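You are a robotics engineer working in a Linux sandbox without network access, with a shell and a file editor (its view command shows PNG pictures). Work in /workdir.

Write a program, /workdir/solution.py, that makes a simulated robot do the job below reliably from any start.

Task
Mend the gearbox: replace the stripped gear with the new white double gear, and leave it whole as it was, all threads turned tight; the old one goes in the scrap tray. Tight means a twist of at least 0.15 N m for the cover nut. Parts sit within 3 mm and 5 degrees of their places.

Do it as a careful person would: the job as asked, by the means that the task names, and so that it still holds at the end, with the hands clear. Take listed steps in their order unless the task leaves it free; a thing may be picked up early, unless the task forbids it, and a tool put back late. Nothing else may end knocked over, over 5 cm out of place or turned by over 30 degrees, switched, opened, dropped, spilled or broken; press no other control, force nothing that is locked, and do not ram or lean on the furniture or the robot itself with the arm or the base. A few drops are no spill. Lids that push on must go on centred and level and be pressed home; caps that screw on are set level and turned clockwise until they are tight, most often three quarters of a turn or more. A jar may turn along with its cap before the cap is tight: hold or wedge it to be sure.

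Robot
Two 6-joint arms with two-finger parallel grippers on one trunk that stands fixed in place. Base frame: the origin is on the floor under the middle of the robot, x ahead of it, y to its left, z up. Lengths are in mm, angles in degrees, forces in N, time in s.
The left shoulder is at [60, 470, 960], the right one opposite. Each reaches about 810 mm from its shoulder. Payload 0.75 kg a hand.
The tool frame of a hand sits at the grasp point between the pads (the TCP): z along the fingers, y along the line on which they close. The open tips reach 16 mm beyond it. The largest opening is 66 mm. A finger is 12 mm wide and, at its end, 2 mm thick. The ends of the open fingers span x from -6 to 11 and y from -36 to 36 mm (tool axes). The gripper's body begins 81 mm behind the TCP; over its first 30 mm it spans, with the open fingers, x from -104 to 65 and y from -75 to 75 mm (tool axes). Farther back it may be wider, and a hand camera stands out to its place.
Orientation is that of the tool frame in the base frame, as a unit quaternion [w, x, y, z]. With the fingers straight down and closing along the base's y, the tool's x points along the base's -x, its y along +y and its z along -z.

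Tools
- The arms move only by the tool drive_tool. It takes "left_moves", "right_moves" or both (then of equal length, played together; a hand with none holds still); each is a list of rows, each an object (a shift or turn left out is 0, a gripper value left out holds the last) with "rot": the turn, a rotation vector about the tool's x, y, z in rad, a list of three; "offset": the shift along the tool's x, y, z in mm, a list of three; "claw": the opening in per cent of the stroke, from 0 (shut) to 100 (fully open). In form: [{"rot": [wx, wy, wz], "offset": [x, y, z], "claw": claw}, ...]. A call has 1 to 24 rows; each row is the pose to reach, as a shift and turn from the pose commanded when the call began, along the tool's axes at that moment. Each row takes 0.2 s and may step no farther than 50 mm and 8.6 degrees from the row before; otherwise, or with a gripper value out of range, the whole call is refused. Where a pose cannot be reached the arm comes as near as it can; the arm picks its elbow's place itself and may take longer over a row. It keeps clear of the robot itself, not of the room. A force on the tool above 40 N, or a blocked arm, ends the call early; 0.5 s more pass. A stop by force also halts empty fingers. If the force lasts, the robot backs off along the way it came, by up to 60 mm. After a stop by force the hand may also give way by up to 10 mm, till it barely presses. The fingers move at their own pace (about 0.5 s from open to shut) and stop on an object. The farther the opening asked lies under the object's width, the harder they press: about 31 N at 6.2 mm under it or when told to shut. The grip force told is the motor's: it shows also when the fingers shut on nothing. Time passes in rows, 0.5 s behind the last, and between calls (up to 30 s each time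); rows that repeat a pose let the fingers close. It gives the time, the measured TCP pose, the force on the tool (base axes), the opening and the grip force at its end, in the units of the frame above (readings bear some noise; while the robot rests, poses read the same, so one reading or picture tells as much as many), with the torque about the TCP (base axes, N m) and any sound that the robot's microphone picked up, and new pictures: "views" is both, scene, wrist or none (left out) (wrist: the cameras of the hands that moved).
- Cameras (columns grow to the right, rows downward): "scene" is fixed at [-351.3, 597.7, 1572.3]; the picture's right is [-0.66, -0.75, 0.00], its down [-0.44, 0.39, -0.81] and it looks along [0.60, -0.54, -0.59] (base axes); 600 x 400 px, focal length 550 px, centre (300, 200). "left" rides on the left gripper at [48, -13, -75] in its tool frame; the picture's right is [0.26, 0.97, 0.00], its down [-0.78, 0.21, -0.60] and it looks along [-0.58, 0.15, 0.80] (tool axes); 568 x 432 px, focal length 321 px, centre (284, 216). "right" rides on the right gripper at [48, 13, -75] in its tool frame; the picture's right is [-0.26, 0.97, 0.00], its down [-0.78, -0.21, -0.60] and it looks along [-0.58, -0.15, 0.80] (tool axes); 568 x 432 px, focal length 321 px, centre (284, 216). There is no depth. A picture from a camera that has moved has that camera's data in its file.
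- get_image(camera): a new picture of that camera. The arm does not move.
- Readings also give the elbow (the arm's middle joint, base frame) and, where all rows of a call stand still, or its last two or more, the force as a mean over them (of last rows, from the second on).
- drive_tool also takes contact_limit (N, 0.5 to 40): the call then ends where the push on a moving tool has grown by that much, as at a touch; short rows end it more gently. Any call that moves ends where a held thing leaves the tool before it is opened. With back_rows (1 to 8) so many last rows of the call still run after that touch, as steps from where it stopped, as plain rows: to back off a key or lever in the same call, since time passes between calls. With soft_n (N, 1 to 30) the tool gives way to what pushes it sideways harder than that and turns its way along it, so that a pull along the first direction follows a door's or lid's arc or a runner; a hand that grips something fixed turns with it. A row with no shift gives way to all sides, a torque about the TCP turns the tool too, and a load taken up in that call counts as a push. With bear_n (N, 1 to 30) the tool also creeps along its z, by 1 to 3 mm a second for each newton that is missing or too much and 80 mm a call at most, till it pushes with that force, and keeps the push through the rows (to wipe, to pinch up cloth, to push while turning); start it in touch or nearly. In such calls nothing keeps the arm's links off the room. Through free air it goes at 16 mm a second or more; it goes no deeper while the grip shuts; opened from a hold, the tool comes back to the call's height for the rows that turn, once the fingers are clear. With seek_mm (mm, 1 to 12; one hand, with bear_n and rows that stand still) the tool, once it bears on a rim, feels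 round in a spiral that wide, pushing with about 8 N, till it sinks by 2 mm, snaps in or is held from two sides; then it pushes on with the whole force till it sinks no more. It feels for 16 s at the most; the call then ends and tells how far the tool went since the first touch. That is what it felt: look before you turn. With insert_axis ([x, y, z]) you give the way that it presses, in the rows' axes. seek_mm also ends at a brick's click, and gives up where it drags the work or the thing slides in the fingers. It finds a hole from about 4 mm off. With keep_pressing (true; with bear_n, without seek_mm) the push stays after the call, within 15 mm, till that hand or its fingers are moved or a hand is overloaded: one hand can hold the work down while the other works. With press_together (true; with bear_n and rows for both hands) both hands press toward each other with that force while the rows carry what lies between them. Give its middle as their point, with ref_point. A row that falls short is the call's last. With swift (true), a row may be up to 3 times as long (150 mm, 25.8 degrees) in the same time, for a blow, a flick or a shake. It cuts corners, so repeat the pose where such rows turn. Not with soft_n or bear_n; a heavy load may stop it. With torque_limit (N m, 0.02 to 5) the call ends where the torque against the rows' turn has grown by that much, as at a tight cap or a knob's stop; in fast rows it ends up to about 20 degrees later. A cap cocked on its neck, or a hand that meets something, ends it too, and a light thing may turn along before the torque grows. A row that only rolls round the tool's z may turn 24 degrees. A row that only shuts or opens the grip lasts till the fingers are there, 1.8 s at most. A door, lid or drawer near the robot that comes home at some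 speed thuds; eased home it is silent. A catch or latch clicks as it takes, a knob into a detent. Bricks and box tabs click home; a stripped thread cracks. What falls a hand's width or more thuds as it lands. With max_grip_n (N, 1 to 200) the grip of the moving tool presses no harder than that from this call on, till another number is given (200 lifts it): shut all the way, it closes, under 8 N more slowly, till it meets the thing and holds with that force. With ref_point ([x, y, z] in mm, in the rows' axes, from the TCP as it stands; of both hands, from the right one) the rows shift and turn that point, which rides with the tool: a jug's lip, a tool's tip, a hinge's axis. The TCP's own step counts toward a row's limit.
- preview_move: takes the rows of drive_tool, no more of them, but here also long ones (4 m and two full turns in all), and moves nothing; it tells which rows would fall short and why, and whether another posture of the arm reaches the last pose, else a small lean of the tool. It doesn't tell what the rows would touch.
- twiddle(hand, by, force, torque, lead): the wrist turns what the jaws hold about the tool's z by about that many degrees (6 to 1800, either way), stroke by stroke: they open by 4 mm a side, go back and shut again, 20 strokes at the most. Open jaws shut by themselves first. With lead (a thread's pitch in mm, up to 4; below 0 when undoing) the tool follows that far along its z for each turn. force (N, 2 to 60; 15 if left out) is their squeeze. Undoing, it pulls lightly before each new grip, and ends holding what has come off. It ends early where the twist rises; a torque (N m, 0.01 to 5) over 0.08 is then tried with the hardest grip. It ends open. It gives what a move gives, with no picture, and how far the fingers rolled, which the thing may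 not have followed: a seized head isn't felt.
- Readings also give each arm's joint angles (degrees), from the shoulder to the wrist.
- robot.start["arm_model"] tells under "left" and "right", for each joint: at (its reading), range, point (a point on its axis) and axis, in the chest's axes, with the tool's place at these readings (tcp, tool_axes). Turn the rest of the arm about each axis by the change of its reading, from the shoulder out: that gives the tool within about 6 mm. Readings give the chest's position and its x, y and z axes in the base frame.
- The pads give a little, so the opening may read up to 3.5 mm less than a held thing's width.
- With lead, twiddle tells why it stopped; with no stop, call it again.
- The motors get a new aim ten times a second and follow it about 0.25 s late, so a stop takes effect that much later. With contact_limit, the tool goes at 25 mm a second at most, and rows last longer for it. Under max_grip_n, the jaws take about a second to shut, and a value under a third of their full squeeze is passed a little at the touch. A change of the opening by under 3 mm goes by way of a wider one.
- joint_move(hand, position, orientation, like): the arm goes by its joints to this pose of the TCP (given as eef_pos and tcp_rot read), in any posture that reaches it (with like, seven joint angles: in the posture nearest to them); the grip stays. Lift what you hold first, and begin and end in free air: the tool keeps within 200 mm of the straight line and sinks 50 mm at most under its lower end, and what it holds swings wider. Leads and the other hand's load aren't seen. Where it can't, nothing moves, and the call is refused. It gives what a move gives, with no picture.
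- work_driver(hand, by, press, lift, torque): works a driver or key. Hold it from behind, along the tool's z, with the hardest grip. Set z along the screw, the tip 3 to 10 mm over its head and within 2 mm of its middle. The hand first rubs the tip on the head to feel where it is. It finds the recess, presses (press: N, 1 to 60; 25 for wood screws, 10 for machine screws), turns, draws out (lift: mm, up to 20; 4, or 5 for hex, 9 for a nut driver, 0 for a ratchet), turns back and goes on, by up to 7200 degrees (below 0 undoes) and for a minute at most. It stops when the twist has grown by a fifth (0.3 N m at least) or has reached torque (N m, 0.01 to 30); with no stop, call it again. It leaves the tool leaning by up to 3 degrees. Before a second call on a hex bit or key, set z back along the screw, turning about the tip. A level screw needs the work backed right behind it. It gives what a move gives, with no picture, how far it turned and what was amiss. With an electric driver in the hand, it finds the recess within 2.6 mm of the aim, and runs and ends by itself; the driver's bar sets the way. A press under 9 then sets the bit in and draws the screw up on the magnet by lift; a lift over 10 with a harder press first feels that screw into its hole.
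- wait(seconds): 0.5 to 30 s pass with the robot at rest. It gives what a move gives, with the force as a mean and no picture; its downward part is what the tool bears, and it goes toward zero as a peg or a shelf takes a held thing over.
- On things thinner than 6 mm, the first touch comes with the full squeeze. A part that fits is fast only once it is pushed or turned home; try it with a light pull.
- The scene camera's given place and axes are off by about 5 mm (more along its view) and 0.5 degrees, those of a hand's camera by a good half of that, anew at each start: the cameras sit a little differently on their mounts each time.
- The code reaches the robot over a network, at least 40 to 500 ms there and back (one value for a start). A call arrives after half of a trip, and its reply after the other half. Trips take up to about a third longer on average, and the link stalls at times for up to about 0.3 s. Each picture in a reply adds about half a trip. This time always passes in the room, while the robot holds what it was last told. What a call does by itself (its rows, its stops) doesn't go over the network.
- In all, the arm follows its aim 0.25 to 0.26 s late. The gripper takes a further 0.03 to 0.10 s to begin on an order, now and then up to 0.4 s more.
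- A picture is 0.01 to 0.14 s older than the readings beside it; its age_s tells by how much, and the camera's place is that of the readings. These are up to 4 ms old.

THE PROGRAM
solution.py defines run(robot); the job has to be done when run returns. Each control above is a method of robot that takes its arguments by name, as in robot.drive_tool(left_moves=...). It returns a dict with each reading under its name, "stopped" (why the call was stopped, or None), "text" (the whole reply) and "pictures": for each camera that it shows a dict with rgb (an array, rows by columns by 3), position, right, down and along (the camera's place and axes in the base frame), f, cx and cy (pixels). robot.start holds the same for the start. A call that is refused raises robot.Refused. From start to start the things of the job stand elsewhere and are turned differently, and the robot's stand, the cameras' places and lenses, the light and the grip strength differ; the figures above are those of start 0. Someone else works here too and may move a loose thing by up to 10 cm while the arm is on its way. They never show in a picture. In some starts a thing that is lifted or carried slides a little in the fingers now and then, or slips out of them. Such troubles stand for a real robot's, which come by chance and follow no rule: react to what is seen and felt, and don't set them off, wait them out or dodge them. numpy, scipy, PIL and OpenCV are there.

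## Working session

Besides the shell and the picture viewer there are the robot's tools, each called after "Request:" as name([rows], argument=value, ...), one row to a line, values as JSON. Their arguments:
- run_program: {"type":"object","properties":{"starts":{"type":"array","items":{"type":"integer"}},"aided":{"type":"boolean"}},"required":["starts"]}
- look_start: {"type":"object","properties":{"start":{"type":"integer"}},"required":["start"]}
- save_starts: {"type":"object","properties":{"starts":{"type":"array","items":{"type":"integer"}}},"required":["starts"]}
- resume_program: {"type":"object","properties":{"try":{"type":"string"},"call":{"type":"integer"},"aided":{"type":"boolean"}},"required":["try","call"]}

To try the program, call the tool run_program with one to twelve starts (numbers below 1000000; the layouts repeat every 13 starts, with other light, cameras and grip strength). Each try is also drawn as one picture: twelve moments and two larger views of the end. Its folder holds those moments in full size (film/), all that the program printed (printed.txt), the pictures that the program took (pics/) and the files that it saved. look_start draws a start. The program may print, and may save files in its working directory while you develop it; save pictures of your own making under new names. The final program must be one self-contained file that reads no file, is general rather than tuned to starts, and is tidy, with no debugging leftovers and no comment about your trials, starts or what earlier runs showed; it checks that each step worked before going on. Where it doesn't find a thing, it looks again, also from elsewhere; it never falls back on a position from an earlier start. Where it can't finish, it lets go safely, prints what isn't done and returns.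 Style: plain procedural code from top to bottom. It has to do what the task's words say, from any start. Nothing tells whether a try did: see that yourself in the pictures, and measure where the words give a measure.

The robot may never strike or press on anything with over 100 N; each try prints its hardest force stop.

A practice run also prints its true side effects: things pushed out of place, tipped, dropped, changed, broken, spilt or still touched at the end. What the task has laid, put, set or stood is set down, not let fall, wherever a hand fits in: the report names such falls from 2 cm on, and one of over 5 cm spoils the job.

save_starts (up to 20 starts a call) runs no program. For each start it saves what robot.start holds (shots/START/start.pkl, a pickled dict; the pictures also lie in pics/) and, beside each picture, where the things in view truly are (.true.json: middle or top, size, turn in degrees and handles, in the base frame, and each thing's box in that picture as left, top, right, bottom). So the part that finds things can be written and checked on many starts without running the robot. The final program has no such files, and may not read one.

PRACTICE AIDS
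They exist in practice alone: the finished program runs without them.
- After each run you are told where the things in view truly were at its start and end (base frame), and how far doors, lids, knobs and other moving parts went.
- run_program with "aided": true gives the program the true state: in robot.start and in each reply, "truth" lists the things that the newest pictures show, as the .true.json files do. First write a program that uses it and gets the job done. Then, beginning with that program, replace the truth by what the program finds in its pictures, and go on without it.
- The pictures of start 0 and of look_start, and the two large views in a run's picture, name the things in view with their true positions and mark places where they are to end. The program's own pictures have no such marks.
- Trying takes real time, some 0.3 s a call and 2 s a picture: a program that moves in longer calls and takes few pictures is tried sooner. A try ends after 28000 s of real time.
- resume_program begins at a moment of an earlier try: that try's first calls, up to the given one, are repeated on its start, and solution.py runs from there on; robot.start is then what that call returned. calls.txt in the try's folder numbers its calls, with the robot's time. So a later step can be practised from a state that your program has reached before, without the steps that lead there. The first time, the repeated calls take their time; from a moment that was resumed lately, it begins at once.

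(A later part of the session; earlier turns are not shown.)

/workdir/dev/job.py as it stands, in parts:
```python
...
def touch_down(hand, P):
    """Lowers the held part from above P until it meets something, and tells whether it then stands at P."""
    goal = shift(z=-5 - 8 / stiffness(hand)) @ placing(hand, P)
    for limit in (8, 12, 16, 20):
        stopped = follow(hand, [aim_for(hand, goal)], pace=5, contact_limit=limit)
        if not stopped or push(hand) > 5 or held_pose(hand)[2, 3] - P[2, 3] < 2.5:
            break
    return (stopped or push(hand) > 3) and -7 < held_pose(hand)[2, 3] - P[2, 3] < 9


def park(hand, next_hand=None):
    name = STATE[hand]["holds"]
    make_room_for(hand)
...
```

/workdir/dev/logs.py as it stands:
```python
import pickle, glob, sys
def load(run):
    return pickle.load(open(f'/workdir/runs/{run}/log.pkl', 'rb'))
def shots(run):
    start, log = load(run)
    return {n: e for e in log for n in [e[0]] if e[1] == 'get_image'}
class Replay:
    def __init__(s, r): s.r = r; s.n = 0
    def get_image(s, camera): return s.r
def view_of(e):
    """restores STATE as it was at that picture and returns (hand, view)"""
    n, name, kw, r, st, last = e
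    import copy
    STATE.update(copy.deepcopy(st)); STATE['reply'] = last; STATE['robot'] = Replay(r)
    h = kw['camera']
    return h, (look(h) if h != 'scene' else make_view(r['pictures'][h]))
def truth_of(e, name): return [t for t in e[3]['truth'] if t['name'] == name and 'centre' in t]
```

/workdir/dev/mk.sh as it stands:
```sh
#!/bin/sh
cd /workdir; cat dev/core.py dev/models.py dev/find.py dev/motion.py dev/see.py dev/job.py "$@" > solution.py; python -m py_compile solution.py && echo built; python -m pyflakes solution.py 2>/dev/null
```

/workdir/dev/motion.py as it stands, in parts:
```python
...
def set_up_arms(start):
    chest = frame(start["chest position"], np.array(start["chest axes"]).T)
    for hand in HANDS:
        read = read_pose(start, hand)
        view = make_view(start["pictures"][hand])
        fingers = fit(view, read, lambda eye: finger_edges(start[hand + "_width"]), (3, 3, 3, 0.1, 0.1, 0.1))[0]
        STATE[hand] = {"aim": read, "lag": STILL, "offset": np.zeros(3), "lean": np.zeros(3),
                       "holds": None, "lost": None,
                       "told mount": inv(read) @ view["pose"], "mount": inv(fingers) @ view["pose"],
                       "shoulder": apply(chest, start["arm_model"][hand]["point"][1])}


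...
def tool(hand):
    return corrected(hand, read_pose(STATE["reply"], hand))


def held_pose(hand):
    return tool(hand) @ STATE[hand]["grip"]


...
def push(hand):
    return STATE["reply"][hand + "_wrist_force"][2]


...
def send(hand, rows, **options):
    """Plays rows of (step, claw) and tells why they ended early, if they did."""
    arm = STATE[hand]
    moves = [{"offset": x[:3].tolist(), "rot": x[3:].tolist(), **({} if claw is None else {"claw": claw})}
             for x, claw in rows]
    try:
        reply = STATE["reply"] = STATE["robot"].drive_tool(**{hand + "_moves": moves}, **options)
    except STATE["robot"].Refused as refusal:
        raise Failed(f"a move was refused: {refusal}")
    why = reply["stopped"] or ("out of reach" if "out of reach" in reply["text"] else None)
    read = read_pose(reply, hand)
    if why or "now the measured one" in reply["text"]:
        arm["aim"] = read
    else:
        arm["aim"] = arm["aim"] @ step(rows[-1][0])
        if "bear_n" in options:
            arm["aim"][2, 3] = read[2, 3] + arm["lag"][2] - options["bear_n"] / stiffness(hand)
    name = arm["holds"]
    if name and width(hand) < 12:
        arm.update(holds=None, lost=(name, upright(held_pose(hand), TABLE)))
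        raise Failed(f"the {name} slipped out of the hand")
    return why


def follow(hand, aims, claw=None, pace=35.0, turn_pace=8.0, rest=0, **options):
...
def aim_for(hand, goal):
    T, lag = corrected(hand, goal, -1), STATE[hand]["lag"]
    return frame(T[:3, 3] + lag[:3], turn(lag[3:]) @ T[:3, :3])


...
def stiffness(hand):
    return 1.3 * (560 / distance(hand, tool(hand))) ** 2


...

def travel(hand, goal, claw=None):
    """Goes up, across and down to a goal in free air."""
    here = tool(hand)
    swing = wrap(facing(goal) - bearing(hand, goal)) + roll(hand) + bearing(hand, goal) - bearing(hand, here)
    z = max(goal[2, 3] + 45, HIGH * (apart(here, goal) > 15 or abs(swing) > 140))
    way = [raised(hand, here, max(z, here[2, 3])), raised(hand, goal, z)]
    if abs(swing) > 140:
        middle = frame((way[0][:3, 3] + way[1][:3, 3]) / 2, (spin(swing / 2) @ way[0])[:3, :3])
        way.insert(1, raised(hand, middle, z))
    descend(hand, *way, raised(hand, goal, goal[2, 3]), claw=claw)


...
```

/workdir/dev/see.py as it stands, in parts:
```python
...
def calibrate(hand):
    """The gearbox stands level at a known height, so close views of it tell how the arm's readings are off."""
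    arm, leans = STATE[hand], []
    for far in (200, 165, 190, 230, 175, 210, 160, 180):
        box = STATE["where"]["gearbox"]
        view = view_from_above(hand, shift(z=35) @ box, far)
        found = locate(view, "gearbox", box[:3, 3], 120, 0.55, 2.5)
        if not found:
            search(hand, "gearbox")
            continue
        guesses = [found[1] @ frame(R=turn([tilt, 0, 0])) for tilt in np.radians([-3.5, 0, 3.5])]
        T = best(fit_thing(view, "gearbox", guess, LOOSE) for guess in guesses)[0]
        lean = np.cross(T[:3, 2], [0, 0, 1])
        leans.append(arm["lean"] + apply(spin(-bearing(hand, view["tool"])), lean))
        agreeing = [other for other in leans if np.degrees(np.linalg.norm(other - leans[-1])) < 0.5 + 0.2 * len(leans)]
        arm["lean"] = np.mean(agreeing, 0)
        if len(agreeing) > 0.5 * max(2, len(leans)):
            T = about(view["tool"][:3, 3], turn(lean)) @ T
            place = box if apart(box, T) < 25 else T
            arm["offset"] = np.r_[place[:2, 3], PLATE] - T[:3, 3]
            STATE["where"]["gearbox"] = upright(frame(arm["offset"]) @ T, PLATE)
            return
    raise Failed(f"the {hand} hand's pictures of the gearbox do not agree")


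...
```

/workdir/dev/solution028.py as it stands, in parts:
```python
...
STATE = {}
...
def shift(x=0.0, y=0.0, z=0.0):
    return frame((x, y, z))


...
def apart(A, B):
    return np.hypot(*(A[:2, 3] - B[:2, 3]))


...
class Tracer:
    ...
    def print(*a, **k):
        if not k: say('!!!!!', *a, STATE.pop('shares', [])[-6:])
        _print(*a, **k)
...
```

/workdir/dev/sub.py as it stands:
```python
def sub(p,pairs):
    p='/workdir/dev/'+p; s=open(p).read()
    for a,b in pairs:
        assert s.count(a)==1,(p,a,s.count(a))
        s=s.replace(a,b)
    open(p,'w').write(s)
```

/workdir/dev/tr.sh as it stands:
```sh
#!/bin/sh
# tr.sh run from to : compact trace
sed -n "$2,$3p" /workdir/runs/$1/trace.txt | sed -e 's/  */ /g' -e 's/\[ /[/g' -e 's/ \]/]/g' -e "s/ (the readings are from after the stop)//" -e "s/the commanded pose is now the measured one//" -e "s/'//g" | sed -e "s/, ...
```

```bash
cd /workdir; dev/tr.sh 028_start102 395 440 260
```

```text
359 t=542 r lower<come_down [346.7 -177.7 841.2] off [6.3 -10. 20.8] F [0.5, 1.2, 3.0] -0.02 w 20.8 32.8 roll 59.6 
360 t=543 r relax<come_down [346.5 -178.1 840.1] off [4. -12.6 10.5] F [3.2, 2.6, -1.3] -0.06 w 20.8 33.2 roll 59.6 
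 #361 gearbox [377. -109.5 768.1] -116.1 [ri 0.75, ge 0.76] T(380 -110 769 y-117 t0) grip [3.4 -0.1 18.2] rel [0. -0.7 9.3] tilt [-0.1 0.1] H(345 -175 830 y164 t0)
362 t=545 r lift<lower [345.9 -178.6 867.6] off [1.3 -15.4 2.1] F [-0.6, -0.7, -3.7] -0.04 w 20.8 33.1 roll 59.5 
363 t=547 r lower<settle [346.1 -179.8 843.2] off [5.3 -11.5 20.2] F [0.6, 0.9, 1.5] 0.0 w 20.8 33.0 roll 59.8 
364 t=548 r relax<settle [346.8 -180.1 842.7] off [3.9 -13.9 10.5] F [1.4, 2.0, 0.2] 0.01 w 20.8 32.9 roll 59.8 
365 t=548 r nudge<settle [347.5 -178.7 842.6] off [4.3 -14.3 10.4] F [2.4, 1.5, -0.3] 0.0 w 20.8 32.9 roll 59.7 
 settled True [0.6 -0.3 3.7] -> [-0.4 0.3 1.2] slant 0.3 swing -0.0
366 t=550 r poise<start_thread [346.6 -179.1 840.7] off [5.6 -12.4 18.3] F [-2.1, -2.4, 0.4] -0.02 w 20.8 32.9 roll 59.6 
367 t=552 r press_on<start_thread [346.2 -179.8 833.2] off [5.2 -13.1 22.2] F [-2.7, -2.1, 12.3] 0.03 w 20.8 33.6 roll 59.4 
 #368 gearbox [376.9 -110.3 765.3] -116.4 [ri 0.77, ge 0.78] T(380 -109 769 y-117 t0) grip [3. -0.2 18.2] rel [0.9 0.3 5.2] tilt [-0.1 -0.1] H(345 -177 823 y162 t0)
369 t=553 r press<start_thread [346.1 -179.8 833.3] off [5. -13.2 21.9] F [-1.8, -0.9, 8.6] 0.01 w 20.8 33.1 roll 59.4 
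370 t=556 r start_thread<put_on [346.6 -176.9 833.1] off [6.3 -12.9 21.7] F [-0.2, 0.0, 7.6] -0.37 w 20.5 33.1 roll 13.5 
371 t=562 r start_thread<put_on [341.4 -183. 831.9] off [4.6 -14.3 20.5] F [-1.9, -1.4, 12.9] 0.03 w 20.5 32.7 roll 158.9 
372 t=563 r holds_fast<start_thread [341.2 -182.9 832.] off [1.5 -17.3 8.2] F [1.6, 0.9, 0.7] 0.01 w 20.5 32.4 roll 159.1 
373 t=564 r holds_fast<start_thread [341.1 -182.9 832.] off [1.4 -17.3 5.7] F [1.8, 0.6, -4.6] -0.01 w 20.5 33.0 roll 159.0 
374 t=565 r holds_fast<start_thread [341. -182.9 832.1] off [1.3 -17.3 3.3] F [2.5, 1.0, -8.4] 0.04 w 20.5 33.1 roll 159.0 
375 t=566 r relax<let_go [340.9 -182.9 832.2] off [2.9 -15.5 11.2] F [-0.4, -0.3, -7.7] -0.01 w 20.5 33.4 roll 159.0 
376 t=568 r set_claw<let_go [340.9 -183. 832.1] off [2.9 -15.6 11.1] F [0.1, -0.1, 0.3] 0.04 w 33.3 0.0 roll 159.0 
377 t=570 r lift<let_go [341.6 -181. 872.3] off [1.2 -16.2 5.3] F [0.6, -0.7, -4.9] 0.01 w 33.3 0.0 roll 158.9 
 #378 gearbox [375.2 -110.2 764.9] -115.5 [ge 0.68] T(380 -109 769 y-117 t0) 
379 t=576 r travel<come_down [343.3 -180.3 933.] off [6. -12.9 17.9] F [1.6, 2.7, 1.0] 0.04 w 33.3 0.0 roll -2.8 
380 t=577 r travel<come_down [342.8 -180.5 894.9] off [5.4 -13.2 24.8] F [0.6, 1.0, 3.0] -0.05 w 33.3 0.0 roll -17.9 
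 #381 gearbox [376.4 -109.6 765.3] -116.1 [ge 0.84] T(380 -109 769 y-117 t0) 
382 t=579 r lower<come_down [344.4 -177.9 857.5] off [6.8 -13.5 24.5] F [0.3, 1.8, 1.4] -0.01 w 33.3 0.0 roll -18.3 
 #383 gearbox [376.2 -109.4 765.2] -116.1 [ge 0.82] T(380 -109 769 y-117 t0) 
384 t=580 r lower<come_down [342.9 -178.3 835.5] off [6.8 -14.2 24.4] F [1.0, 1.3, 2.3] 0.01 w 33.3 0.0 roll -18.1 
385 t=581 r relax<come_down [342.4 -177.8 834.9] off [4.2 -16.1 14.7] F [-0.2, 0.6, -0.6] -0.03 w 33.3 0.1 roll -18.1 
 #386 gearbox [376.3 -109.7 765.3] -116.1 [ge 0.82] T(380 -109 769 y-117 t0) 
387 t=584 r new_grip<tighten [342.1 -177.4 835.1] off [3.9 -15.7 14.9] F [-0.7, -0.7, -0.7] 0.01 w 33.3 0.0 roll -164.3 
 #388 gearbox [374.8 -110.5 765.] -115.4 [ge 0.66] T(380 -109 769 y-117 t0) 
389 t=585 r nudge<settle [342.2 -178.8 835.6] off [4.6 -14.9 15.4] F [-0.3, -0.2, -0.5] -0.01 w 33.3 0.0 roll -164.8 
 settled True [-0.6 -2.2 0.3] -> [-0.7 -0.8 -0.2] slant 0.4 swing -0.7
390 t=586 r set_claw<shut_on [342.2 -178.9 835.6] off [4.6 -15. 15.4] F [-0.7, -1.8, -0.7] 0.0 w 20.2 32.3 roll -164.8 
391 t=590 r tighten<refit [340.7 -178.1 835.2] off [3.1 -14.2 15.] F [-1.9, -0.6, -0.8] 0.05 w 20.2 33.1 roll 164.3 
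392 t=594 r new_grip<tighten [341.2 -178.6 835.5] off [3.6 -14.7 15.3] F [-0.5, -1.4, -0.2] -0.01 w 33.3 0.0 roll -163.2 
 #393 gearbox [373.5 -110.5 765.1] -116.1 [ri 0.83, ge 0.66] T(379 -109 769 y-118 t0) 
394 t=595 r nudge<settle [341.2 -178.6 835.6] off [5.3 -14.2 15.3] F [3.0, 1.4, -0.2] 0.03 w 33.3 0.1 roll -163.9 
395 t=596 r nudge<settle [339.8 -178.4 835.6] off [5.6 -13.4 15.3] F [-0.1, 0.4, -1.7] 0.02 w 33.3 0.1 roll -164.1 
 settled True [-1.7 -0.5 -0.5] -> [-0.3 -0.7 -0.6] slant 0.9 swing -0.6
396 t=597 r set_claw<shut_on [340. -178.7 835.6] off [5.8 -13.7 15.3] F [1.6, 0.7, 0.2] 0.04 w 20.5 33.1 roll -164.5 
397 t=601 r tighten<refit [338. -179.3 835.4] off [3.8 -14.3 15.1] F [-1.6, -1.0, -0.7] 0.07 w 20.5 33.1 roll 164.6 
398 t=605 r new_grip<tighten [338.5 -179.7 835.7] off [4.3 -14.7 15.4] F [0.2, 1.0, -0.2] 0.03 w 33.3 0.1 roll -163.6 
 #399 gearbox [371.5 -111.2 764.8] -116.9 [ri 0.81, ge 0.69] T(377 -110 769 y-119 t0) 
400 t=606 r nudge<settle [337. -179.3 835.9] off [4.7 -14.7 15.6] F [-2.1, -1.4, 0.2] -0.01 w 33.3 0.0 roll -164.2 
 settled True [-1.9 0.4 -1.5] -> [-0.4 -0. -1.7] slant 1.8 swing -0.2
```

```bash
cd /workdir; dev/tr.sh 028_start102 340 396 200
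```

```text
307 t=469 r travel<come_down [305.7 -325.4 801.2] off [3. 3. 15.8] F [0.6, 1.6, 1.9] 0.01 w 65.9 0.1 roll -38.9 
 #308 cover [305.7 -331.4 720.3] -110.5 [co 0.86] T(308 -330 724 y-112 t0) 
309 t=470 r lower<come_down [307.1 -327.9 764.7] off [3.4 3.7 16.6] F [0.6, 0.2, 1.9] -0.01 w 65.9 0.0 roll -38.7 
 #310 cover [305.6 -331.2 720.] -110.5 [co 0.85] T(308 -330 724 y-112 t0) 
311 t=472 r lower<come_down [304.1 -331.6 739.5] off [0.8 0.5 14.7] F [-2.7, -1.4, 2.6] 0.02 w 65.9 0.2 roll -37.3 
312 t=473 r relax<come_down [305.5 -330.9 738.7] off [-2.3 -1.3 7.5] F [0.4, 0.4, -1.9] 0.02 w 65.9 0.2 roll -37.3 
 #313 cover [305.4 -331.3 719.9] -110.4 [co 0.86] T(308 -330 724 y-112 t0) 
314 t=475 r lift<lower [310.2 -327.9 767.7] off [-2.3 -1. 4.8] F [0.1, -0.1, -4.6] 0.02 w 65.9 0.0 roll -37.3 
315 t=476 r lower<settle [308.5 -328.1 742.1] off [2.9 0.9 15.4] F [-0.7, 0.7, 1.9] 0.0 w 65.9 0.0 roll -37.5 
316 t=477 r relax<settle [308.3 -328.1 741.3] off [-1.8 -1.7 8.1] F [-0.7, 0.6, -3.4] 0.03 w 65.9 0.0 roll -37.5 
 settled True [0.9 2.4 2.7] -> [-1.9 -0.4 0.1] slant 0.7 swing 0.2
317 t=478 r sink<pick_up [305.9 -329.6 737.3] off [4.2 1.7 16.] F [-0.9, -0.7, 9.4] -0.04 w 65.6 0.1 roll -37.3 
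318 t=479 r relax<sink [306. -329.5 737.2] off [-0.7 -1.1 8.8] F [-0.5, 0.7, 5.3] -0.09 w 65.6 0.1 roll -37.3 
319 t=480 r set_claw<shut_on [306.4 -328.6 736.8] off [-0.3 -0.2 8.4] F [-0.8, 0.3, -0.8] 0.08 w 42.9 32.4 roll -38.6 
320 t=482 r lift<pick_up [310. -327.4 769.2] off [-1.7 -1.9 3.5] F [2.4, 1.9, -4.8] 0.03 w 42.9 32.5 roll -37.7 
322 t=486 r travel<come_down [381.2 -109.1 880.1] off [5. -0.8 14.1] F [1.5, 0.4, 1.5] 0.02 w 42.9 32.4 roll -15.3 
 #323 gearbox [378.2 -110.1 765.] -115.9 [co 0.82, ge 0.78] T(381 -109 769 y-117 t0) grip [2.7 -0.2 17.3] rel [0.5 2.3 61.3] tilt [-0.1 -0.1] yaw 0.1 H(382 -110 867 y-117 t1)
324 t=487 r lower<come_down [379.3 -107.7 856.6] off [5. -0.9 12.9] F [0.8, 2.2, 1.4] -0.02 w 42.9 32.5 roll -14.9 
 #325 gearbox [378.1 -109.9 764.9] -115.9 [co 0.84, ge 0.74] T(381 -109 769 y-117 t0) grip [2.6 -0.2 17.3] rel [0.1 0.2 37.9] tilt [0.1 -0.] yaw 0.1 H(380 -108 844 y-117 t1)
326 t=489 r lower<come_down [377.9 -107.4 839.7] off [3.7 -0.8 12.9] F [0.6, 1.2, 1.7] -0.02 w 42.9 32.8 roll -14.7 
327 t=490 r relax<come_down [377.4 -107.2 839.4] off [1.3 -2.7 1.7] F [0.6, 0.4, -1.3] 0.04 w 42.9 33.0 roll -14.4 
 #328 gearbox [378.3 -110.1 764.9] -115.9 [co 0.82, ge 0.70] T(381 -109 769 y-117 t0) grip [2.4 -0.2 17.4] rel [0.2 -2. 20.6] tilt [0.2 0.] yaw -0.4 H(378 -108 827 y-117 t0)
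329 t=491 r nudge<settle [377.2 -107.2 839.3] off [-0.8 -2. 1.6] F [-2.0, -3.1, -1.5] -0.01 w 42.9 32.9 roll -14.3 
330 t=492 r nudge<settle [379.6 -108.5 839.6] off [-0.5 -2.6 1.9] F [0.8, 1.6, -0.9] -0.03 w 42.9 33.4 roll -14.3 
 settled True [1.9 -0.7 0.4] -> [-0.3 0.6 0.2] slant 1.2 swing -0.0
331 t=493 r poise<work_home [380.9 -108. 838.9] off [2.7 0. 12.2] F [0.7, -0.1, 1.6] -0.01 w 42.9 32.6 roll -13.8 
332 t=496 r press_on<work_home [381.6 -107.2 834.3] off [3.4 0.8 15.8] F [-2.5, -2.8, 6.7] 0.0 w 42.9 33.1 roll -13.8 
 #333 gearbox [378.3 -110.3 764.8] -116.0 [co 0.83, ge 0.70] T(381 -109 769 y-117 t0) grip [2.4 -0.2 17.4] rel [-1.9 2.1 15.5] tilt [1.5 0.4] yaw -0.1 H(383 -108 822 y-117 t1)
334 t=497 r centre_again<work_home [381.8 -107.2 834.4] off [-0.8 -4.1 -9.] F [1.8, 2.8, -3.6] 0.0 w 42.9 32.7 roll -13.8 
335 t=498 r nudge<centre_again [380.9 -106.8 836.1] off [1.2 -3. -7.2] F [4.2, 4.5, -2.4] 0.05 w 42.9 33.4 roll -13.8 
336 t=499 r centre_again<work_home [380.1 -107.4 836.4] off [0.4 -3.6 -6.9] F [0.9, 1.4, -3.5] 0.05 w 42.9 32.5 roll -13.8 
337 t=502 r poise<centre_again [378.7 -108. 834.8] off [2.4 -0.3 11.2] F [2.3, 2.1, 1.6] -0.01 w 42.9 32.6 roll -14.2 
338 t=520 r press_on<work_home [378.9 -109.6 817.7] off [2.6 -1.9 15.7] F [7.7, 15.5, 4.5] -0.05 w 42.6 32.5 roll -15.4 [the right tool went since the first touch: [-0.4, -2.0, -0.6]]
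 #339 gearbox [378. -110.7 764.9] -116.1 [co 0.79, ge 0.68] T(380 -109 769 y-117 t0) grip [2.5 -0.2 16.9] rel [0.9 0.6 -0.7] tilt [0.5 0.5] yaw 0.3 H(380 -110 806 y-117 t0)
340 t=521 r relax<let_go [378.8 -109.7 817.9] off [-0.3 -5.2 2.2] F [6.1, 14.2, -4.1] -0.02 w 42.6 33.1 roll -15.4 
341 t=523 r set_claw<let_go [378.5 -110.3 818.2] off [-0.6 -5.8 2.5] F [-1.5, -2.1, -0.2] 0.0 w 65.6 0.0 roll -15.4 
342 t=525 r lift<let_go [383.2 -117.1 861.3] off [1.5 -15.5 -3.1] F [-0.6, -0.9, -3.7] -0.02 w 65.6 0.1 roll -15.8 
 #343 gearbox [378.1 -110.1 764.4] -116.0 [ge 0.80] T(380 -110 769 y-117 t0) 
 truth frame 380 -110 769 y-117 t0; inion 400 -70 772 y-178 t0; gear 383 -104 783 y48 t0; gear 366 -138 789 y-177 t0; cover 380 -110 806 y-117 t0; r nut 459 -221 727 y-166 t0; r nut 408 -280 727 y-154
===== refit right nut
344 t=528 r travel<come_down [411.8 -290.2 804.7] off [6.7 -11.4 23.1] F [0.7, 0.3, 1.5] 0.01 w 32.6 0.2 roll -1.2 
 #345 right nut [406.2 -280.8 719.5] 28.6 [ri 0.81] T(408 -280 727 y-154 t0) 
346 t=530 r lower<come_down [410.2 -281.4 760.3] off [8.1 -13.3 21.4] F [0.7, 0.0, 2.8] 0.02 w 32.6 0.1 roll 0.7 
 #347 right nut [406.1 -281.1 718.9] 28.6 [ri 0.71] T(408 -280 727 y-154 t0) 
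348 t=531 r lower<come_down [407.6 -279.8 738.] off [6.9 -13.4 20.] F [-1.1, -1.8, 1.6] 0.03 w 32.6 0.0 roll 1.1 
349 t=532 r relax<come_down [406.9 -278.7 737.5] off [1.7 -15. 10.5] F [0.1, 0.2, -1.4] -0.03 w 32.6 0.1 roll 1.6 
 #350 right nut [406.1 -281.2 718.5] 28.6 [ri 0.65] T(408 -280 727 y-154 t0) 
351 t=533 r nudge<settle [408.1 -279.4 737.8] off [1. -14.6 10.8] F [0.5, -1.8, -1.3] -0.05 w 32.6 0.0 roll 2.4 
 settled True [1.9 -1.1 1.5] -> [0.7 -0.4 1.2] slant 0.6 swing 0.2
352 t=534 r set_claw<shut_on [408.8 -279. 738.] off [1.7 -14.2 11.] F [0.7, 0.2, 0.0] 0.02 w 20.8 33.0 roll 2.4 
353 t=536 r lift<pick_up [411.4 -276.6 772.] off [-1. -14.9 4.] F [0.4, 0.7, -4.3] 0.0 w 20.8 33.4 roll 1.9 
355 t=539 r travel<come_down [348.9 -177.3 883.3] off [7.7 -11.6 20.8] F [1.1, 1.0, 2.4] -0.04 w 20.8 33.2 roll 60.7 
 #356 gearbox [377.3 -110.1 765.5] -115.9 [ri 0.70, ge 0.70] T(380 -110 769 y-117 t0) grip [3.3 -0.2 18.5] rel [-2.2 0.7 54.7] tilt [0.5 0.2] H(348 -174 872 y164 t1)
357 t=541 r lower<come_down [346.8 -178.7 859.6] off [7. -11.4 20.8] F [1.6, 1.2, 2.0] 0.0 w 20.8 33.1 roll 60.7 
 #358 gearbox [377.5 -110.2 765.3] -116.1 [ri 0.74, ge 0.65] T(380 -110 769 y-117 t0) grip [3.4 -0.2 18.4] rel [0. -0.6 31.4] tilt [0.5 -0.1] H(345 -176 849 y164 t1)
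359 t=542 r lower<come_down [346.7 -177.7 841.2] off [6.3 -10. 20.8] F [0.5, 1.2, 3.0] -0.02 w 20.8 32.8 roll 59.6 
360 t=543 r relax<come_down [346.5 -178.1 840.1] off [4. -12.6 10.5] F [3.2, 2.6, -1.3] -0.06 w 20.8 33.2 roll 59.6 
```

```bash
cd /workdir; dev/tr.sh 028_start98 1 21 200; cat dev/trace.py | head -80
```

```text
 1 t=2 l survey<run [281.3 198.4 1034.] off [1.3 -1.6 -6.] F [3.4, -4.8, 1.3] -0.06 w 66.0 0.1 roll -64.5 
 3 t=3 l survey<run [277.1 202. 1042.3] off [-2.9 2. 2.3] F [-4.0, 4.2, -3.2] -0.01 w 66.0 0.0 roll -51.0 
 5 t=6 l travel<retire [270.3 398.1 1002.3] off [0.4 -1.4 2.3] F [1.1, -1.2, 2.1] 0.0 w 66.0 0.1 roll -17.6 
 6 t=7 r survey<run [280.5 -198.6 1037.] off [0.5 1.4 -3.] F [2.3, 5.9, 2.5] -0.02 w 66.0 0.1 roll 64.2 
 8 t=8 r survey<run [278.4 -201.3 1041.7] off [-1.6 -1.3 1.7] F [-3.2, -4.3, -3.3] 0.03 w 66.0 0.1 roll 50.9 
 10 t=11 r travel<retire [270.1 -399. 1003.8] off [0. 0.5 3.8] F [1.8, 1.4, 3.0] 0.0 w 66.0 0.1 roll 18.6 
 #11 gearbox [463.2 -141.6 759.] -129.0 [ge 0.26, ge 0.23] T(465 -133 769 y-129 t0) 
 12 t=15 r travel<view_from_above [454.9 -149.8 913.9] off [1. -0.1 8.7] F [1.8, 1.1, 2.3] -0.05 w 66.0 0.1 roll -0.1 
 #13 <genexpr> gearbox d [-0. 0. -0.] tilt [-0.1 -1.3] in tool [-20.9 7.6 149.2] slack 0.0 [ge 0.15, ge 0.86] T(465 -133 769 y-129 t0) 
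 #13 <genexpr> gearbox d [-0. 0. -0.] tilt [-0.1 -1.3] in tool [-20.9 7.6 149.2] slack 0.0 [ge 0.86] T(465 -133 769 y-129 t0) 
 #13 <genexpr> gearbox d [-0. 0. -0.] tilt [-0.1 -1.3] in tool [-20.9 7.6 149.2] slack 0.0 [ge 0.86] T(465 -133 769 y-129 t0) 
 14 t=17 r travel<view_from_above [461.6 -142.2 873.9] off [0.6 0.2 6.8] F [2.3, 1.3, 1.9] 0.01 w 66.0 0.0 roll 0.5 
 #15 <genexpr> gearbox d [0. -0. 0.] tilt [0.2 0.5] in tool [-8.2 8.2 108.4] slack 0.0 [ge 0.15, ge 0.85] T(465 -133 769 y-129 t0) 
 #15 <genexpr> gearbox d [0. -0. 0.] tilt [0.2 0.5] in tool [-8.2 8.2 108.4] slack 0.0 [ge 0.85] T(465 -133 769 y-129 t0) 
 #15 <genexpr> gearbox d [0. 0. 0.] tilt [0.2 0.5] in tool [-8.2 8.2 108.4] slack 0.0 [ge 0.85] T(465 -133 769 y-129 t0) 
 calibrated right [0.7 0.8 0.] [0. -10.2 -0.3]
 16 t=22 r travel<retire [270.8 -398.2 997.9] off [1.3 1.5 4.7] F [2.5, 0.3, 2.7] 0.01 w 66.0 0.0 roll 21.5 
 17 t=26 l travel<view_from_above [430.7 -83.3 900.] off [5.3 0.2 8.7] F [0.7, -1.6, 2.3] 0.01 w 66.0 0.1 roll -0.2 
 19 t=28 l travel<view_from_above [390.6 -35.7 923.] off [2.5 0.2 -5.9] F [4.0, -6.3, 1.2] 0.01 w 66.0 0.0 roll 0.1 
 #20 gearbox [465.2 -121.5 759.] -126.6 [ge 0.23, ge 0.22] T(465 -133 769 y-129 t0) 
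 21 t=30 l travel<view_from_above [437.5 -83.5 874.2] off [2. -1.4 8.2] F [1.6, -0.6, 3.2] 0.0 w 66.0 0.1 roll -0.0 


# ---- dev tracing
import pickle, copy, re
np.set_printoptions(precision=1, suppress=True, linewidth=220)
LOG = []
SHOWN = ('gearbox frame', 'cover nut', 'gearbox cover', 'blue gear', 'stripped gear', 'white double gear', 'scrap tray', 'pinion')
def say(*a):
    with open('trace.txt', 'a') as f: print(*a, file=f)
def snapshot(): return copy.deepcopy({k: v for k, v in STATE.items() if k not in ('robot', 'last_fit', 'reply', 'views', 'map')})
class Tracer:
    def __init__(s, robot): s.r = robot; s.start = robot.start; s.Refused = robot.Refused; s.n = 0; s.truth = robot.start.get('truth')
    def __getattr__(s, name):
        def call(**kw):
            r = getattr(s.r, name)(**kw); s.n += 1
            if r.get('truth'): s.truth = r['truth']
            LOG.append((s.n, name, kw, r, snapshot(), STATE.get('reply') if name == 'get_image' else None))
            return r
        return call
def dump():
    with open('log.pkl', 'wb') as f: pickle.dump((STATE['robot'].start, LOG), f)
_send = send
def send(hand, rows, **options):
    why = _send(hand, rows, **options); r = STATE['reply']; T = read_pose(r, hand); e = unstep(T @ inv(STATE[hand]['aim']))
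    extra = [l for l in r['text'].split('\n') if not l.startswith(('time_s', 'left_', 'right_', 'chest', 'pictures', 'stopped')) and 'joints allow' not in l]
    import sys
    fr = sys._getframe(1); names = []
    while fr and len(names) < 3:
        if fr.f_code.co_name not in ('follow', 'descend'): names.append(fr.f_code.co_name)
        fr = fr.f_back
    say('%3d t=%.0f %s %s' % (STATE['robot'].n, r['time_s'], hand[0], '<'.join(names[:2])), tool(hand)[:3, 3], 'off', T[:3, 3] - STATE[hand]['aim'][:3, 3], 'F', r[hand + '_wrist_force'], r[hand + '_torque'][2], 'w', r[hand + '_width'], r[hand + '_grasp_force'], 'roll', roll(hand), (why or '').replace('; the commanded pose is now the measured one', ''), extra or '')
    return why
def things(name): return [t for t in STATE['robot'].truth or [] if t['name'] == name and 'centre' in t]
def seen(*names):
    say('      truth', '; '.join('%s %d %d %d y%d t%d' % (t['name'][-5:], *t['centre'], t['yaw'], t['tilt']) for t in STATE['robot'].truth or [] if t['name'] in (names or SHOWN) and 'centre' in t))
TN = {'gearbox': 'gearbox frame', 'white gear': 'white double gear', 'cover': 'gearbox cover', 'tray': 'scrap tray', 'left nut': 'cover nut', 'right nut': 'cover nut'}
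def near_truth(name, P, tag):
    ts = sorted(things(TN.get(name, name)), key=lambda t: np.hypot(*(np.array(t['centre'][:2]) - P[:2, 3])))
    return ' '.join('%s(%d %d %d y%d t%d)' % (tag, *t['centre'], t['yaw'], t['tilt']) for t in ts[:1])
def _wrap_sight():
    global record, fit_thing, run, attempt, print, calibrate, new_grip, settle
    _record, _fit, _run, _attempt, _print, _calibrate, _settle = record, fit_thing, run, attempt, print, calibrate, settle
    def fit_thing(view, name, T, spread):
        r = _fit(view, name, T, spread); STATE.setdefault('shares', []).append('%s %.2f' % (name[:2], r[1]))
        import sys
        if sys._getframe(1).f_code.co_name in ('new_grip', 'take_off') or sys._getframe(3).f_code.co_name == 'calibrate' and spread == LOOSE:
            d = inv(T) @ r[0]
            say('    #%d' % STATE['robot'].n, sys._getframe(1).f_code.co_name, name, 'd', d[:3, 3], 'tilt', np.degrees(np.cross([0, 0, 1], r[0][:3, 2]))[:2], 'in tool', (inv(view['tool']) @ r[0])[:3, 3], 'slack %.1f' % STATE['slack'].get(name, 0), STATE.pop('shares', [])[-2:], near_truth(name, T, 'T'), near_truth('gearbox', T, 'B') if name != 'gearbox' else '')
        return r
    def record(name, T, view):
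        _record(name, T, view); P = STATE['where'][name]; held = ''
        for hand in HANDS:
            n = STATE[hand]['holds']
            if n:
                H = held_pose(hand); held = 'grip %s' % STATE[hand]['grip'][:3, 3]
                if name == 'gearbox':
                    rel = inv(seat(n, SEATS[n][1])) @ H; held += ' rel %s tilt %s' % (rel[:3, 3], np.degrees(np.cross([0, 0, 1], rel[:3, 2]))[:2]) + (' yaw %.1f' % heading(rel) if n == 'cover' else '')
                held += ' ' + near_truth(n, H, 'H')
        say('    #%d' % STATE['robot'].n, name, P[:3, 3], '%.1f' % heading(P), STATE.pop('shares', [])[-2:], near_truth(name, P, 'T'), held)
    def calibrate(hand):
        _calibrate(hand); say('  calibrated', hand, np.degrees(STATE[hand]['lean']), STATE[hand]['offset'])
    def settle(hand, goal, *a):
        before = goal[:3, 3] - tool(hand)[:3, 3]; n = STATE['robot'].n; r = _settle(hand, goal, *a)
        if STATE['robot'].n > n: say('      settled', r, before, '->', goal[:3, 3] - tool(hand)[:3, 3], 'slant %.1f swing %.1f' % (np.degrees(np.linalg.norm(np.cross(goal[:3, 2], tool(hand)[:3, 2]))), wrap(facing(goal) - facing(tool(hand)))))
        return r
    global recover
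    _recover = recover
    def recover(hand):
        say('----- recover', STATE[hand]['lost'][0], STATE[hand]['lost'][1][:3, 3])
        try: _recover(hand)
        finally: say('      fitted', sorted(STATE['fitted']), STATE['slack'], STATE.get('shares')); seen()
    def attempt(action, *a):
        say('=====', action.__name__, *a); r = _attempt(action, *a); seen(); return r
    def print(*a, **k):
        if not k: say('!!!!!', *a, STATE.pop('shares', [])[-6:])
        _print(*a, **k)
    def run(robot):
        try: _run(Tracer(robot))
        finally: dump()
_wrap_sight()
```

```bash
cd /workdir; cat dev/lab.py dev/crp.py; dev/tr.sh 028_start94 268 290 200
```

```text
import sys; sys.path.insert(0,'/workdir/dev')
for f in ('core','models','find','motion','see','job','draw','logs'): exec(open(f'/workdir/dev/{f}.py').read())
np.set_printoptions(precision=1, suppress=True, linewidth=200)
def crop(im, view, P, sc, r=(150,120)):
    c=(project(view,P)*sc).astype(int); im=np.pad(im,((600,600),(600,600),(0,0)))
    c=np.clip(c,0,1500)+600; return im[c[1]-r[1]:c[1]+r[1],c[0]-r[0]:c[0]+r[0]]
def tilt_of(T): return np.degrees(np.cross([0,0,1],T[:3,2]))[:2]
import sys; sys.path.insert(0,'/workdir/dev')
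from logs import shots
from PIL import Image, ImageDraw
# crp.py cols scale run:n:x0,y0,x1,y1 ...  -> /tmp/a.png
cols, sc = int(sys.argv[1]), float(sys.argv[2]); ims=[]; C={}
for a in sys.argv[3:]:
    p=a.split(':'); run=p[0]; S=C.setdefault(run,None) or shots(run); C[run]=S
    for n in p[1].split(','):
        e=S[int(n)]; im=Image.fromarray(e[3]['pictures'][e[2]['camera']]['rgb'])
        b=list(map(int,p[2].split(','))) if len(p)>2 else [0,0,im.width,im.height]
        im=im.crop(b); im=im.point(lambda v:255*(v/255)**.8).resize((int(im.width*sc),int(im.height*sc)),Image.BICUBIC)
        ImageDraw.Draw(im).text((3,3),run[4:]+' '+n,fill=(255,255,0)); ims.append(im)
w=max(i.width for i in ims);h=max(i.height for i in ims)
M=Image.new('RGB',(w*cols,h*((len(ims)+cols-1)//cols)))
for k,i in enumerate(ims): M.paste(i,(k%cols*w,k//cols*h))
M.save('/tmp/a.png')
236 t=426 l lift<let_go [313.9 160.8 797.9] off [-5.9 5.4 -10.7] F [-0.6, 0.0, -4.2] -0.03 w 32.9 0.1 roll 1.8 
237 t=429 l travel<view_from_above [299.7 184.7 902.9] off [1.7 0.1 6.9] F [0.0, -0.8, 2.7] 0.02 w 65.9 0.0 roll 2.4 
 #238 tray [316.2 155.1 726.] -89.4 [st 0.77, tr 0.89] T(321 159 734 y-89 t0) 
 #239 stripped gear [316.5 159.9 723.7] -49.4 [st 0.83] T(322 167 741 y-83 t0) 
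 truth frame 422 -44 769 y-88 t0; inion 420 0 772 y-88 t0; gear 311 -82 737 y-177 t0; gear 413 -337 732 y-115 t0; cover 364 -237 724 y-178 t0; r nut 303 80 727 y-107 t0; r nut 305 -155 727 y-84 t0; ge
===== refit white gear
240 t=434 l travel<retire [270.5 400.1 997.9] off [2.2 0.9 4.7] F [2.5, -1.3, 3.2] -0.02 w 65.9 0.1 roll -16.2 
241 t=437 r travel<come_down [305.6 -90.8 820.5] off [1. -1.4 5.8] F [0.4, 1.0, 2.4] -0.03 w 32.6 0.1 roll -1.0 
 #242 white gear [305.8 -89.1 720.3] -8.2 [wh 0.91] T(311 -82 737 y-177 t0) 
243 t=439 r lower<come_down [306.4 -88.1 780.7] off [-0.1 -2.8 3.2] F [-2.0, -2.1, 2.3] 0.03 w 32.6 0.0 roll -2.3 
245 t=442 r lift<expect [306.9 -86. 812.] off [-4.1 -7.7 -18.4] F [-0.2, 0.5, -3.3] 0.0 w 32.6 0.0 roll -2.7 
246 t=445 r travel<view_from_above [282.8 -121.5 928.9] off [-0.4 0.1 1.9] F [1.2, 1.6, 1.8] -0.03 w 65.5 0.1 roll -1.7 
 #247 white gear [356.3 -78.6 722.8] 1.4 [wh 0.16, wh 0.43] T(359 -66 737 y-168 t0) 
!!!!! Once more: the white gear is not where it was []
248 t=450 r travel<come_down [359.9 -79.5 820.1] off [0.2 -0.4 3.3] F [1.4, 2.0, 2.8] 0.03 w 32.6 0.1 roll 57.7 
 #249 white gear [354.6 -72.1 721.1] 1.4 [wh 0.87] T(359 -66 737 y-168 t0) 
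250 t=452 r lower<come_down [356.4 -77.8 779.6] off [-1. -5.7 -1.2] F [-4.1, -5.0, 1.2] 0.03 w 32.6 0.0 roll 57.9 
 #251 white gear [354.4 -72.1 720.4] 1.4 [wh 0.86] T(359 -66 737 y-168 t0) 
252 t=454 r lower<come_down [356.9 -73.4 762.2] off [-1.5 -6.6 -0.4] F [-5.1, -5.9, 1.7] -0.04 w 32.6 0.1 roll 57.9 
253 t=455 r relax<come_down [357.6 -71.4 763.1] off [-3.3 -8. -10.7] F [-1.6, -2.7, -1.1] 0.02 w 32.6 0.1 roll 57.4 
 #254 white gear [354.2 -71.6 720.3] 1.4 [wh 0.90] T(359 -66 737 y-168 t0) 
255 t=457 r set_claw<shut_on [358.7 -70.6 764.3] off [-2.2 -7.2 -9.5] F [-1.6, -2.3, 0.0] -0.04 w 16.7 33.3 roll 57.5 
256 t=459 r lift<pick_up [359. -68.7 792.4] off [-5.1 -9.6 -27.4] F [1.2, 0.3, -7.4] 0.02 w 16.7 32.8 roll 57.7 
```

```bash
cd /workdir; python dev/crp.py 2 1 028_start98:18,20,27,241
```

```text
(no output)
```

View /tmp/a.png

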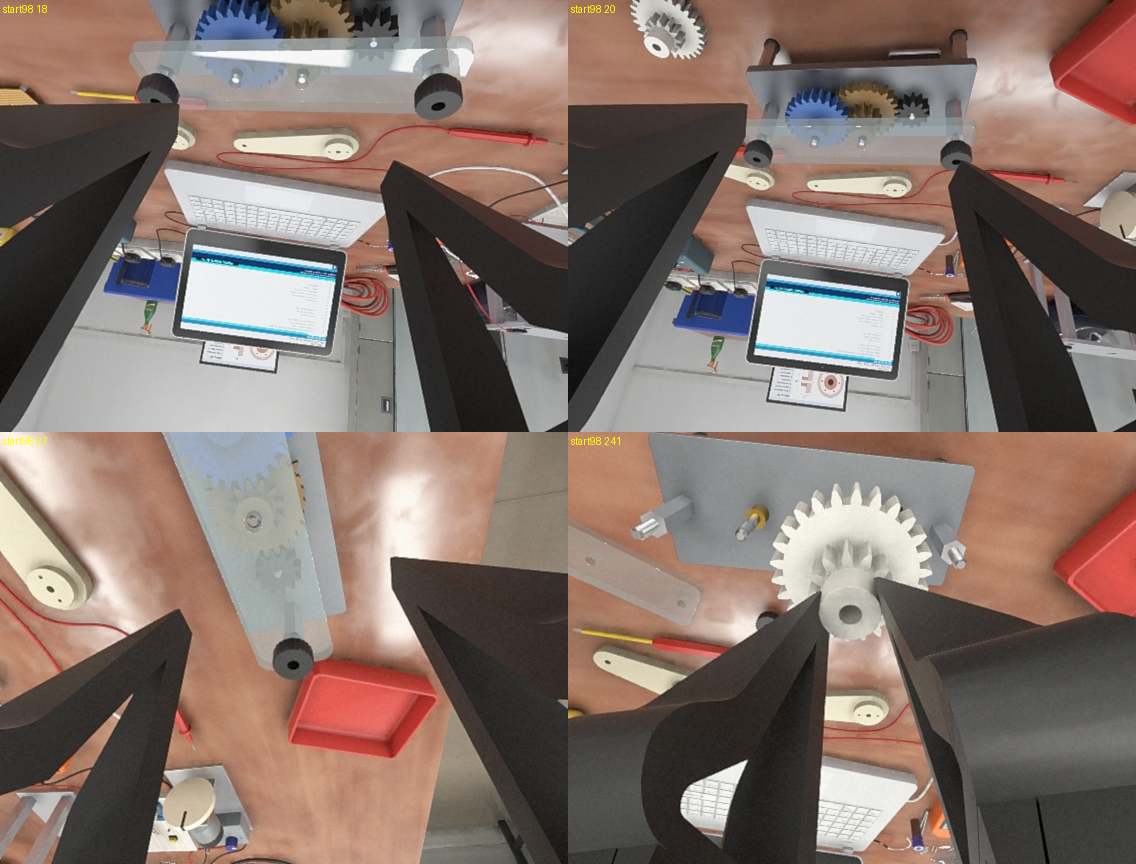

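```bash
cd /workdir; grep -h "calibrated" runs/02[678]_*/trace.txt | python -c "
import sys,re,numpy as np
v=[]
for l in sys.stdin:
    a=re.findall(r'\[([^\]]*)\]',l); v.append(np.array(a[1].split(),float))
v=np.array(v); d=np.hypot(v[:,0],v[:,1]); print(np.sort(d).round(0)); print(np.sort(v[:,2]).round(0))"
python - <<'E'
import re,glob,numpy as np
# lag (off) at last lower<come_down before each torque stop / contact stop
for f in sorted(glob.glob('/workdir/runs/02[78]_*/trace.txt')):
    last={}; out=[]
    for l in open(f):
        m=re.match(r' *(\d+) t=\d+ (\w) (\S+) \[.*?\] off \[(.*?)\]',l)
        if not m: continue
        if m[3].startswith(('lower<','travel<')): last[m[2]]=np.array(m[4].split(),float)
        if 'stopped in row' in l and m[3].startswith('tighten'): out.append('%s %s'%(m[2],last[m[2]].round(0)))
    print(f.split('/')[-2],' | '.join(out))
E
```

```text
[ 0.  2.  2.  3.  3.  4.  4.  4.  4.  4.  4.  4.  4.  4.  4.  4.  5.  5.
  5.  5.  6.  6.  6.  6.  6.  7.  7.  7.  8.  8.  8.  8.  8.  8.  8.  8.
  8.  8.  9.  9.  9.  9.  9. 10. 10. 10. 10. 10. 10. 10. 11. 11. 11. 11.
 11. 11. 11. 11. 12. 12. 12. 12. 12. 12. 12. 12. 13. 14. 15. 15. 17. 21.]
[-3. -3. -3. -2. -2. -2. -2. -2. -2. -2. -2. -1. -1. -1. -1. -1. -1. -1.
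 -1. -1. -0. -0. -0. -0. -0. -0. -0. -0. -0.  0.  0.  0.  0.  0.  0.  0.
  0.  1.  1.  1.  1.  1.  1.  1.  1.  1.  1.  1.  1.  1.  1.  1.  1.  1.
  2.  2.  2.  2.  2.  2.  2.  2.  2.  2.  3.  3.  3.  4.  4.  4.  5.  5.]
027_start79 r [-10.   9.  22.] | l [ 1. -1. 17.]
027_start80 
027_start81 r [-1. -1. 25.] | l [ 9. 14. 19.]
027_start82 l [ 2. -3. 19.] | l [ 1. -1.  9.]
027_start83 r [ 2.  1. 15.] | l [ 8. -2. 23.]
027_start84 r [-1.  4. 15.] | l [ 9. 10. 11.]
027_start85 r [ 7. -7. 15.] | r [ 1.  2. 10.]
027_start86 r [-1.  1.  7.] | l [ 2. -4. 19.]
027_start87 l [ 1. -1. 22.] | l [-0. -4. 19.]
027_start88 r [11. -3. 10.] | l [-0.  0. 14.]
027_start89 r [ 4. -0. 14.]
027_start90 r [ 2. -1. 24.] | l [ 1. -2. 22.]
028_start100 l [-7. -3.  4.] | l [ 0. -5. 14.]
028_start101 r [ 2.  2. 13.] | l [3. 7. 1.]
028_start102 r [  7. -13.  24.] | r [-0.  3.  6.] | r [-1.  2. 10.]
028_start91 r [ 2.  1. 10.] | l [-0.  0. 12.]
028_start92 r [ 2. -2. 11.] | l [ 1. -1.  8.]
028_start93 r [ 3.  2. 18.] | l [ 1.  0. 10.]
028_start94 r [ 0. -2.  4.] | l [-4. 14. 14.]
028_start95 l [ 1.  0. 15.] | l [ 1. -2. 12.]
028_start96 r [ 1.  3. 22.] | l [ 1.  0. 20.]
028_start97 r [ 1. -1. 17.] | l [ 2. -2.  8.]
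028_start98 r [ 5.  3. 15.] | r [-9.  5. 12.]
028_start99 r [-8.  7.  6.] | l [-1.  1.  8.]
```

```bash
cd /workdir/dev; python - <<'E'
from sub import sub
sub('motion.py',[('''"holds": None, "lost": None,
''','''"holds": None, "lost": None, "adrift": False,
'''),
('''        arm["aim"] = read
    else:''','''        arm.update(aim=read, adrift=False)
    else:'''),
('''            arm["aim"][2, 3] = read[2, 3] + arm["lag"][2] - options["bear_n"] / stiffness(hand)
''','''            arm["aim"][2, 3] = read[2, 3] + arm["lag"][2] - options["bear_n"] / stiffness(hand)
            arm["adrift"] = True
'''),
('''def travel(hand, goal, claw=None):
    """Goes up, across and down to a goal in free air."""
    here = tool(hand)
''','''def regain_aim(hand):
    """Bearing down shifts the commanded pose by an untold amount. A stop in free air makes it the measured one."""
    if STATE[hand]["adrift"]:
        follow(hand, [shift(z=-15) @ STATE[hand]["aim"]], pace=5, contact_limit=0.5)
        STATE[hand]["adrift"] = False


def travel(hand, goal, claw=None):
    """Goes up, across and down to a goal in free air."""
    regain_aim(hand)
    here = tool(hand)
''')])
sub('see.py',[('''    arm, leans = STATE[hand], []
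''','''    arm, leans, known = STATE[hand], [], STATE["where"]["gearbox"]
'''),('''place = box if apart(box, T) < 25 else T''','''place = known if apart(known, T) < 28 else T''')])
sub('job.py',[('''    for limit in (8, 12, 16, 20):
        stopped = follow(hand, [aim_for(hand, goal)], pace=5, contact_limit=limit)
        if not stopped or push(hand) > 5 or held_pose(hand)[2, 3] - P[2, 3] < 2.5:
            break
    return (stopped or push(hand) > 3) and -7 < held_pose(hand)[2, 3] - P[2, 3] < 9
''','''    for limit in (8, 12, 16, 20):
        stopped = follow(hand, [aim_for(hand, goal)], pace=5, contact_limit=limit)
        touching, above = stopped or push(hand) > 3, held_pose(hand)[2, 3] - P[2, 3]
        if push(hand) > 5 or above < (2.5 if touching else -7):
            break
        if not stopped:
            goal = shift(z=-6) @ goal
    return touching and -7 < above < 9
''')])
E
cd /workdir; dev/mk.sh /workdir/dev/trace.py; cat dev/resume.py dev/ex14.py
```

```text
built

def restore(robot, run_name, n):
    start, log = pickle.load(open('/workdir/runs/%s/log.pkl' % run_name, 'rb'))
    e = next(e for e in log if e[0] == n + 1)
    STATE.update(e[4]); STATE.update(robot=Tracer(robot), reply=robot.start, views=[])
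    STATE['robot'].n = n
    for m in log:
        if m[0] <= n and m[1] == 'drive_tool': STATE['reply'] = m[3]
    for m in log:
        if m[1] == 'get_image' and m[0] < 12:
            cam = m[2]['camera']; v = make_view(m[3]['pictures'][cam])
            if cam != 'scene': v['read'] = v['pose'] @ inv(STATE[cam]['told mount'])
            STATE['views'].append((None if cam == 'scene' else cam, v))

def run(robot):
    restore(robot, '020_start58', 177)
    hand, name = 'right', 'blue gear'
    random = np.random.default_rng(1)
    try:
        try: lift(hand, 29); look(hand); set_claw(hand, 0); lift(hand, 5)
        except Failed as e: say('!!!!! first', e)
        attempt(lambda: None)
        if name in STATE['fitted']: attempt(take_off, name)
        for up, dx, dy, tx, ty in ((3, 1, 0, 0, 0), (8, 0, 2.5, 0, 0), (4, -2.5, -1, 0, 0), (20, 2, 2, 0, 0), (5, 0, -3, 0, 0), (10, 4, 0, 0, 0)):
            say('===== DROP', up, dx, dy)
            hand = attempt(fetch, name, lambda: hover(name))
            come_down(hand, 'gearbox', lambda: placing(hand, seat(name, entry(name) + up) @ shift(dx, dy)), (0.8, 2.5), back=(42, 18))
            STATE[hand].update(holds=None, lost=(name, upright(held_pose(hand), TABLE)))
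            set_claw(hand, 32); look(hand); seen('blue gear')
            attempt(lambda: None)
            if name in STATE['fitted']: attempt(take_off, name)
    except Failed as e: say('!!!!! END', e)
    finally: dump()
```

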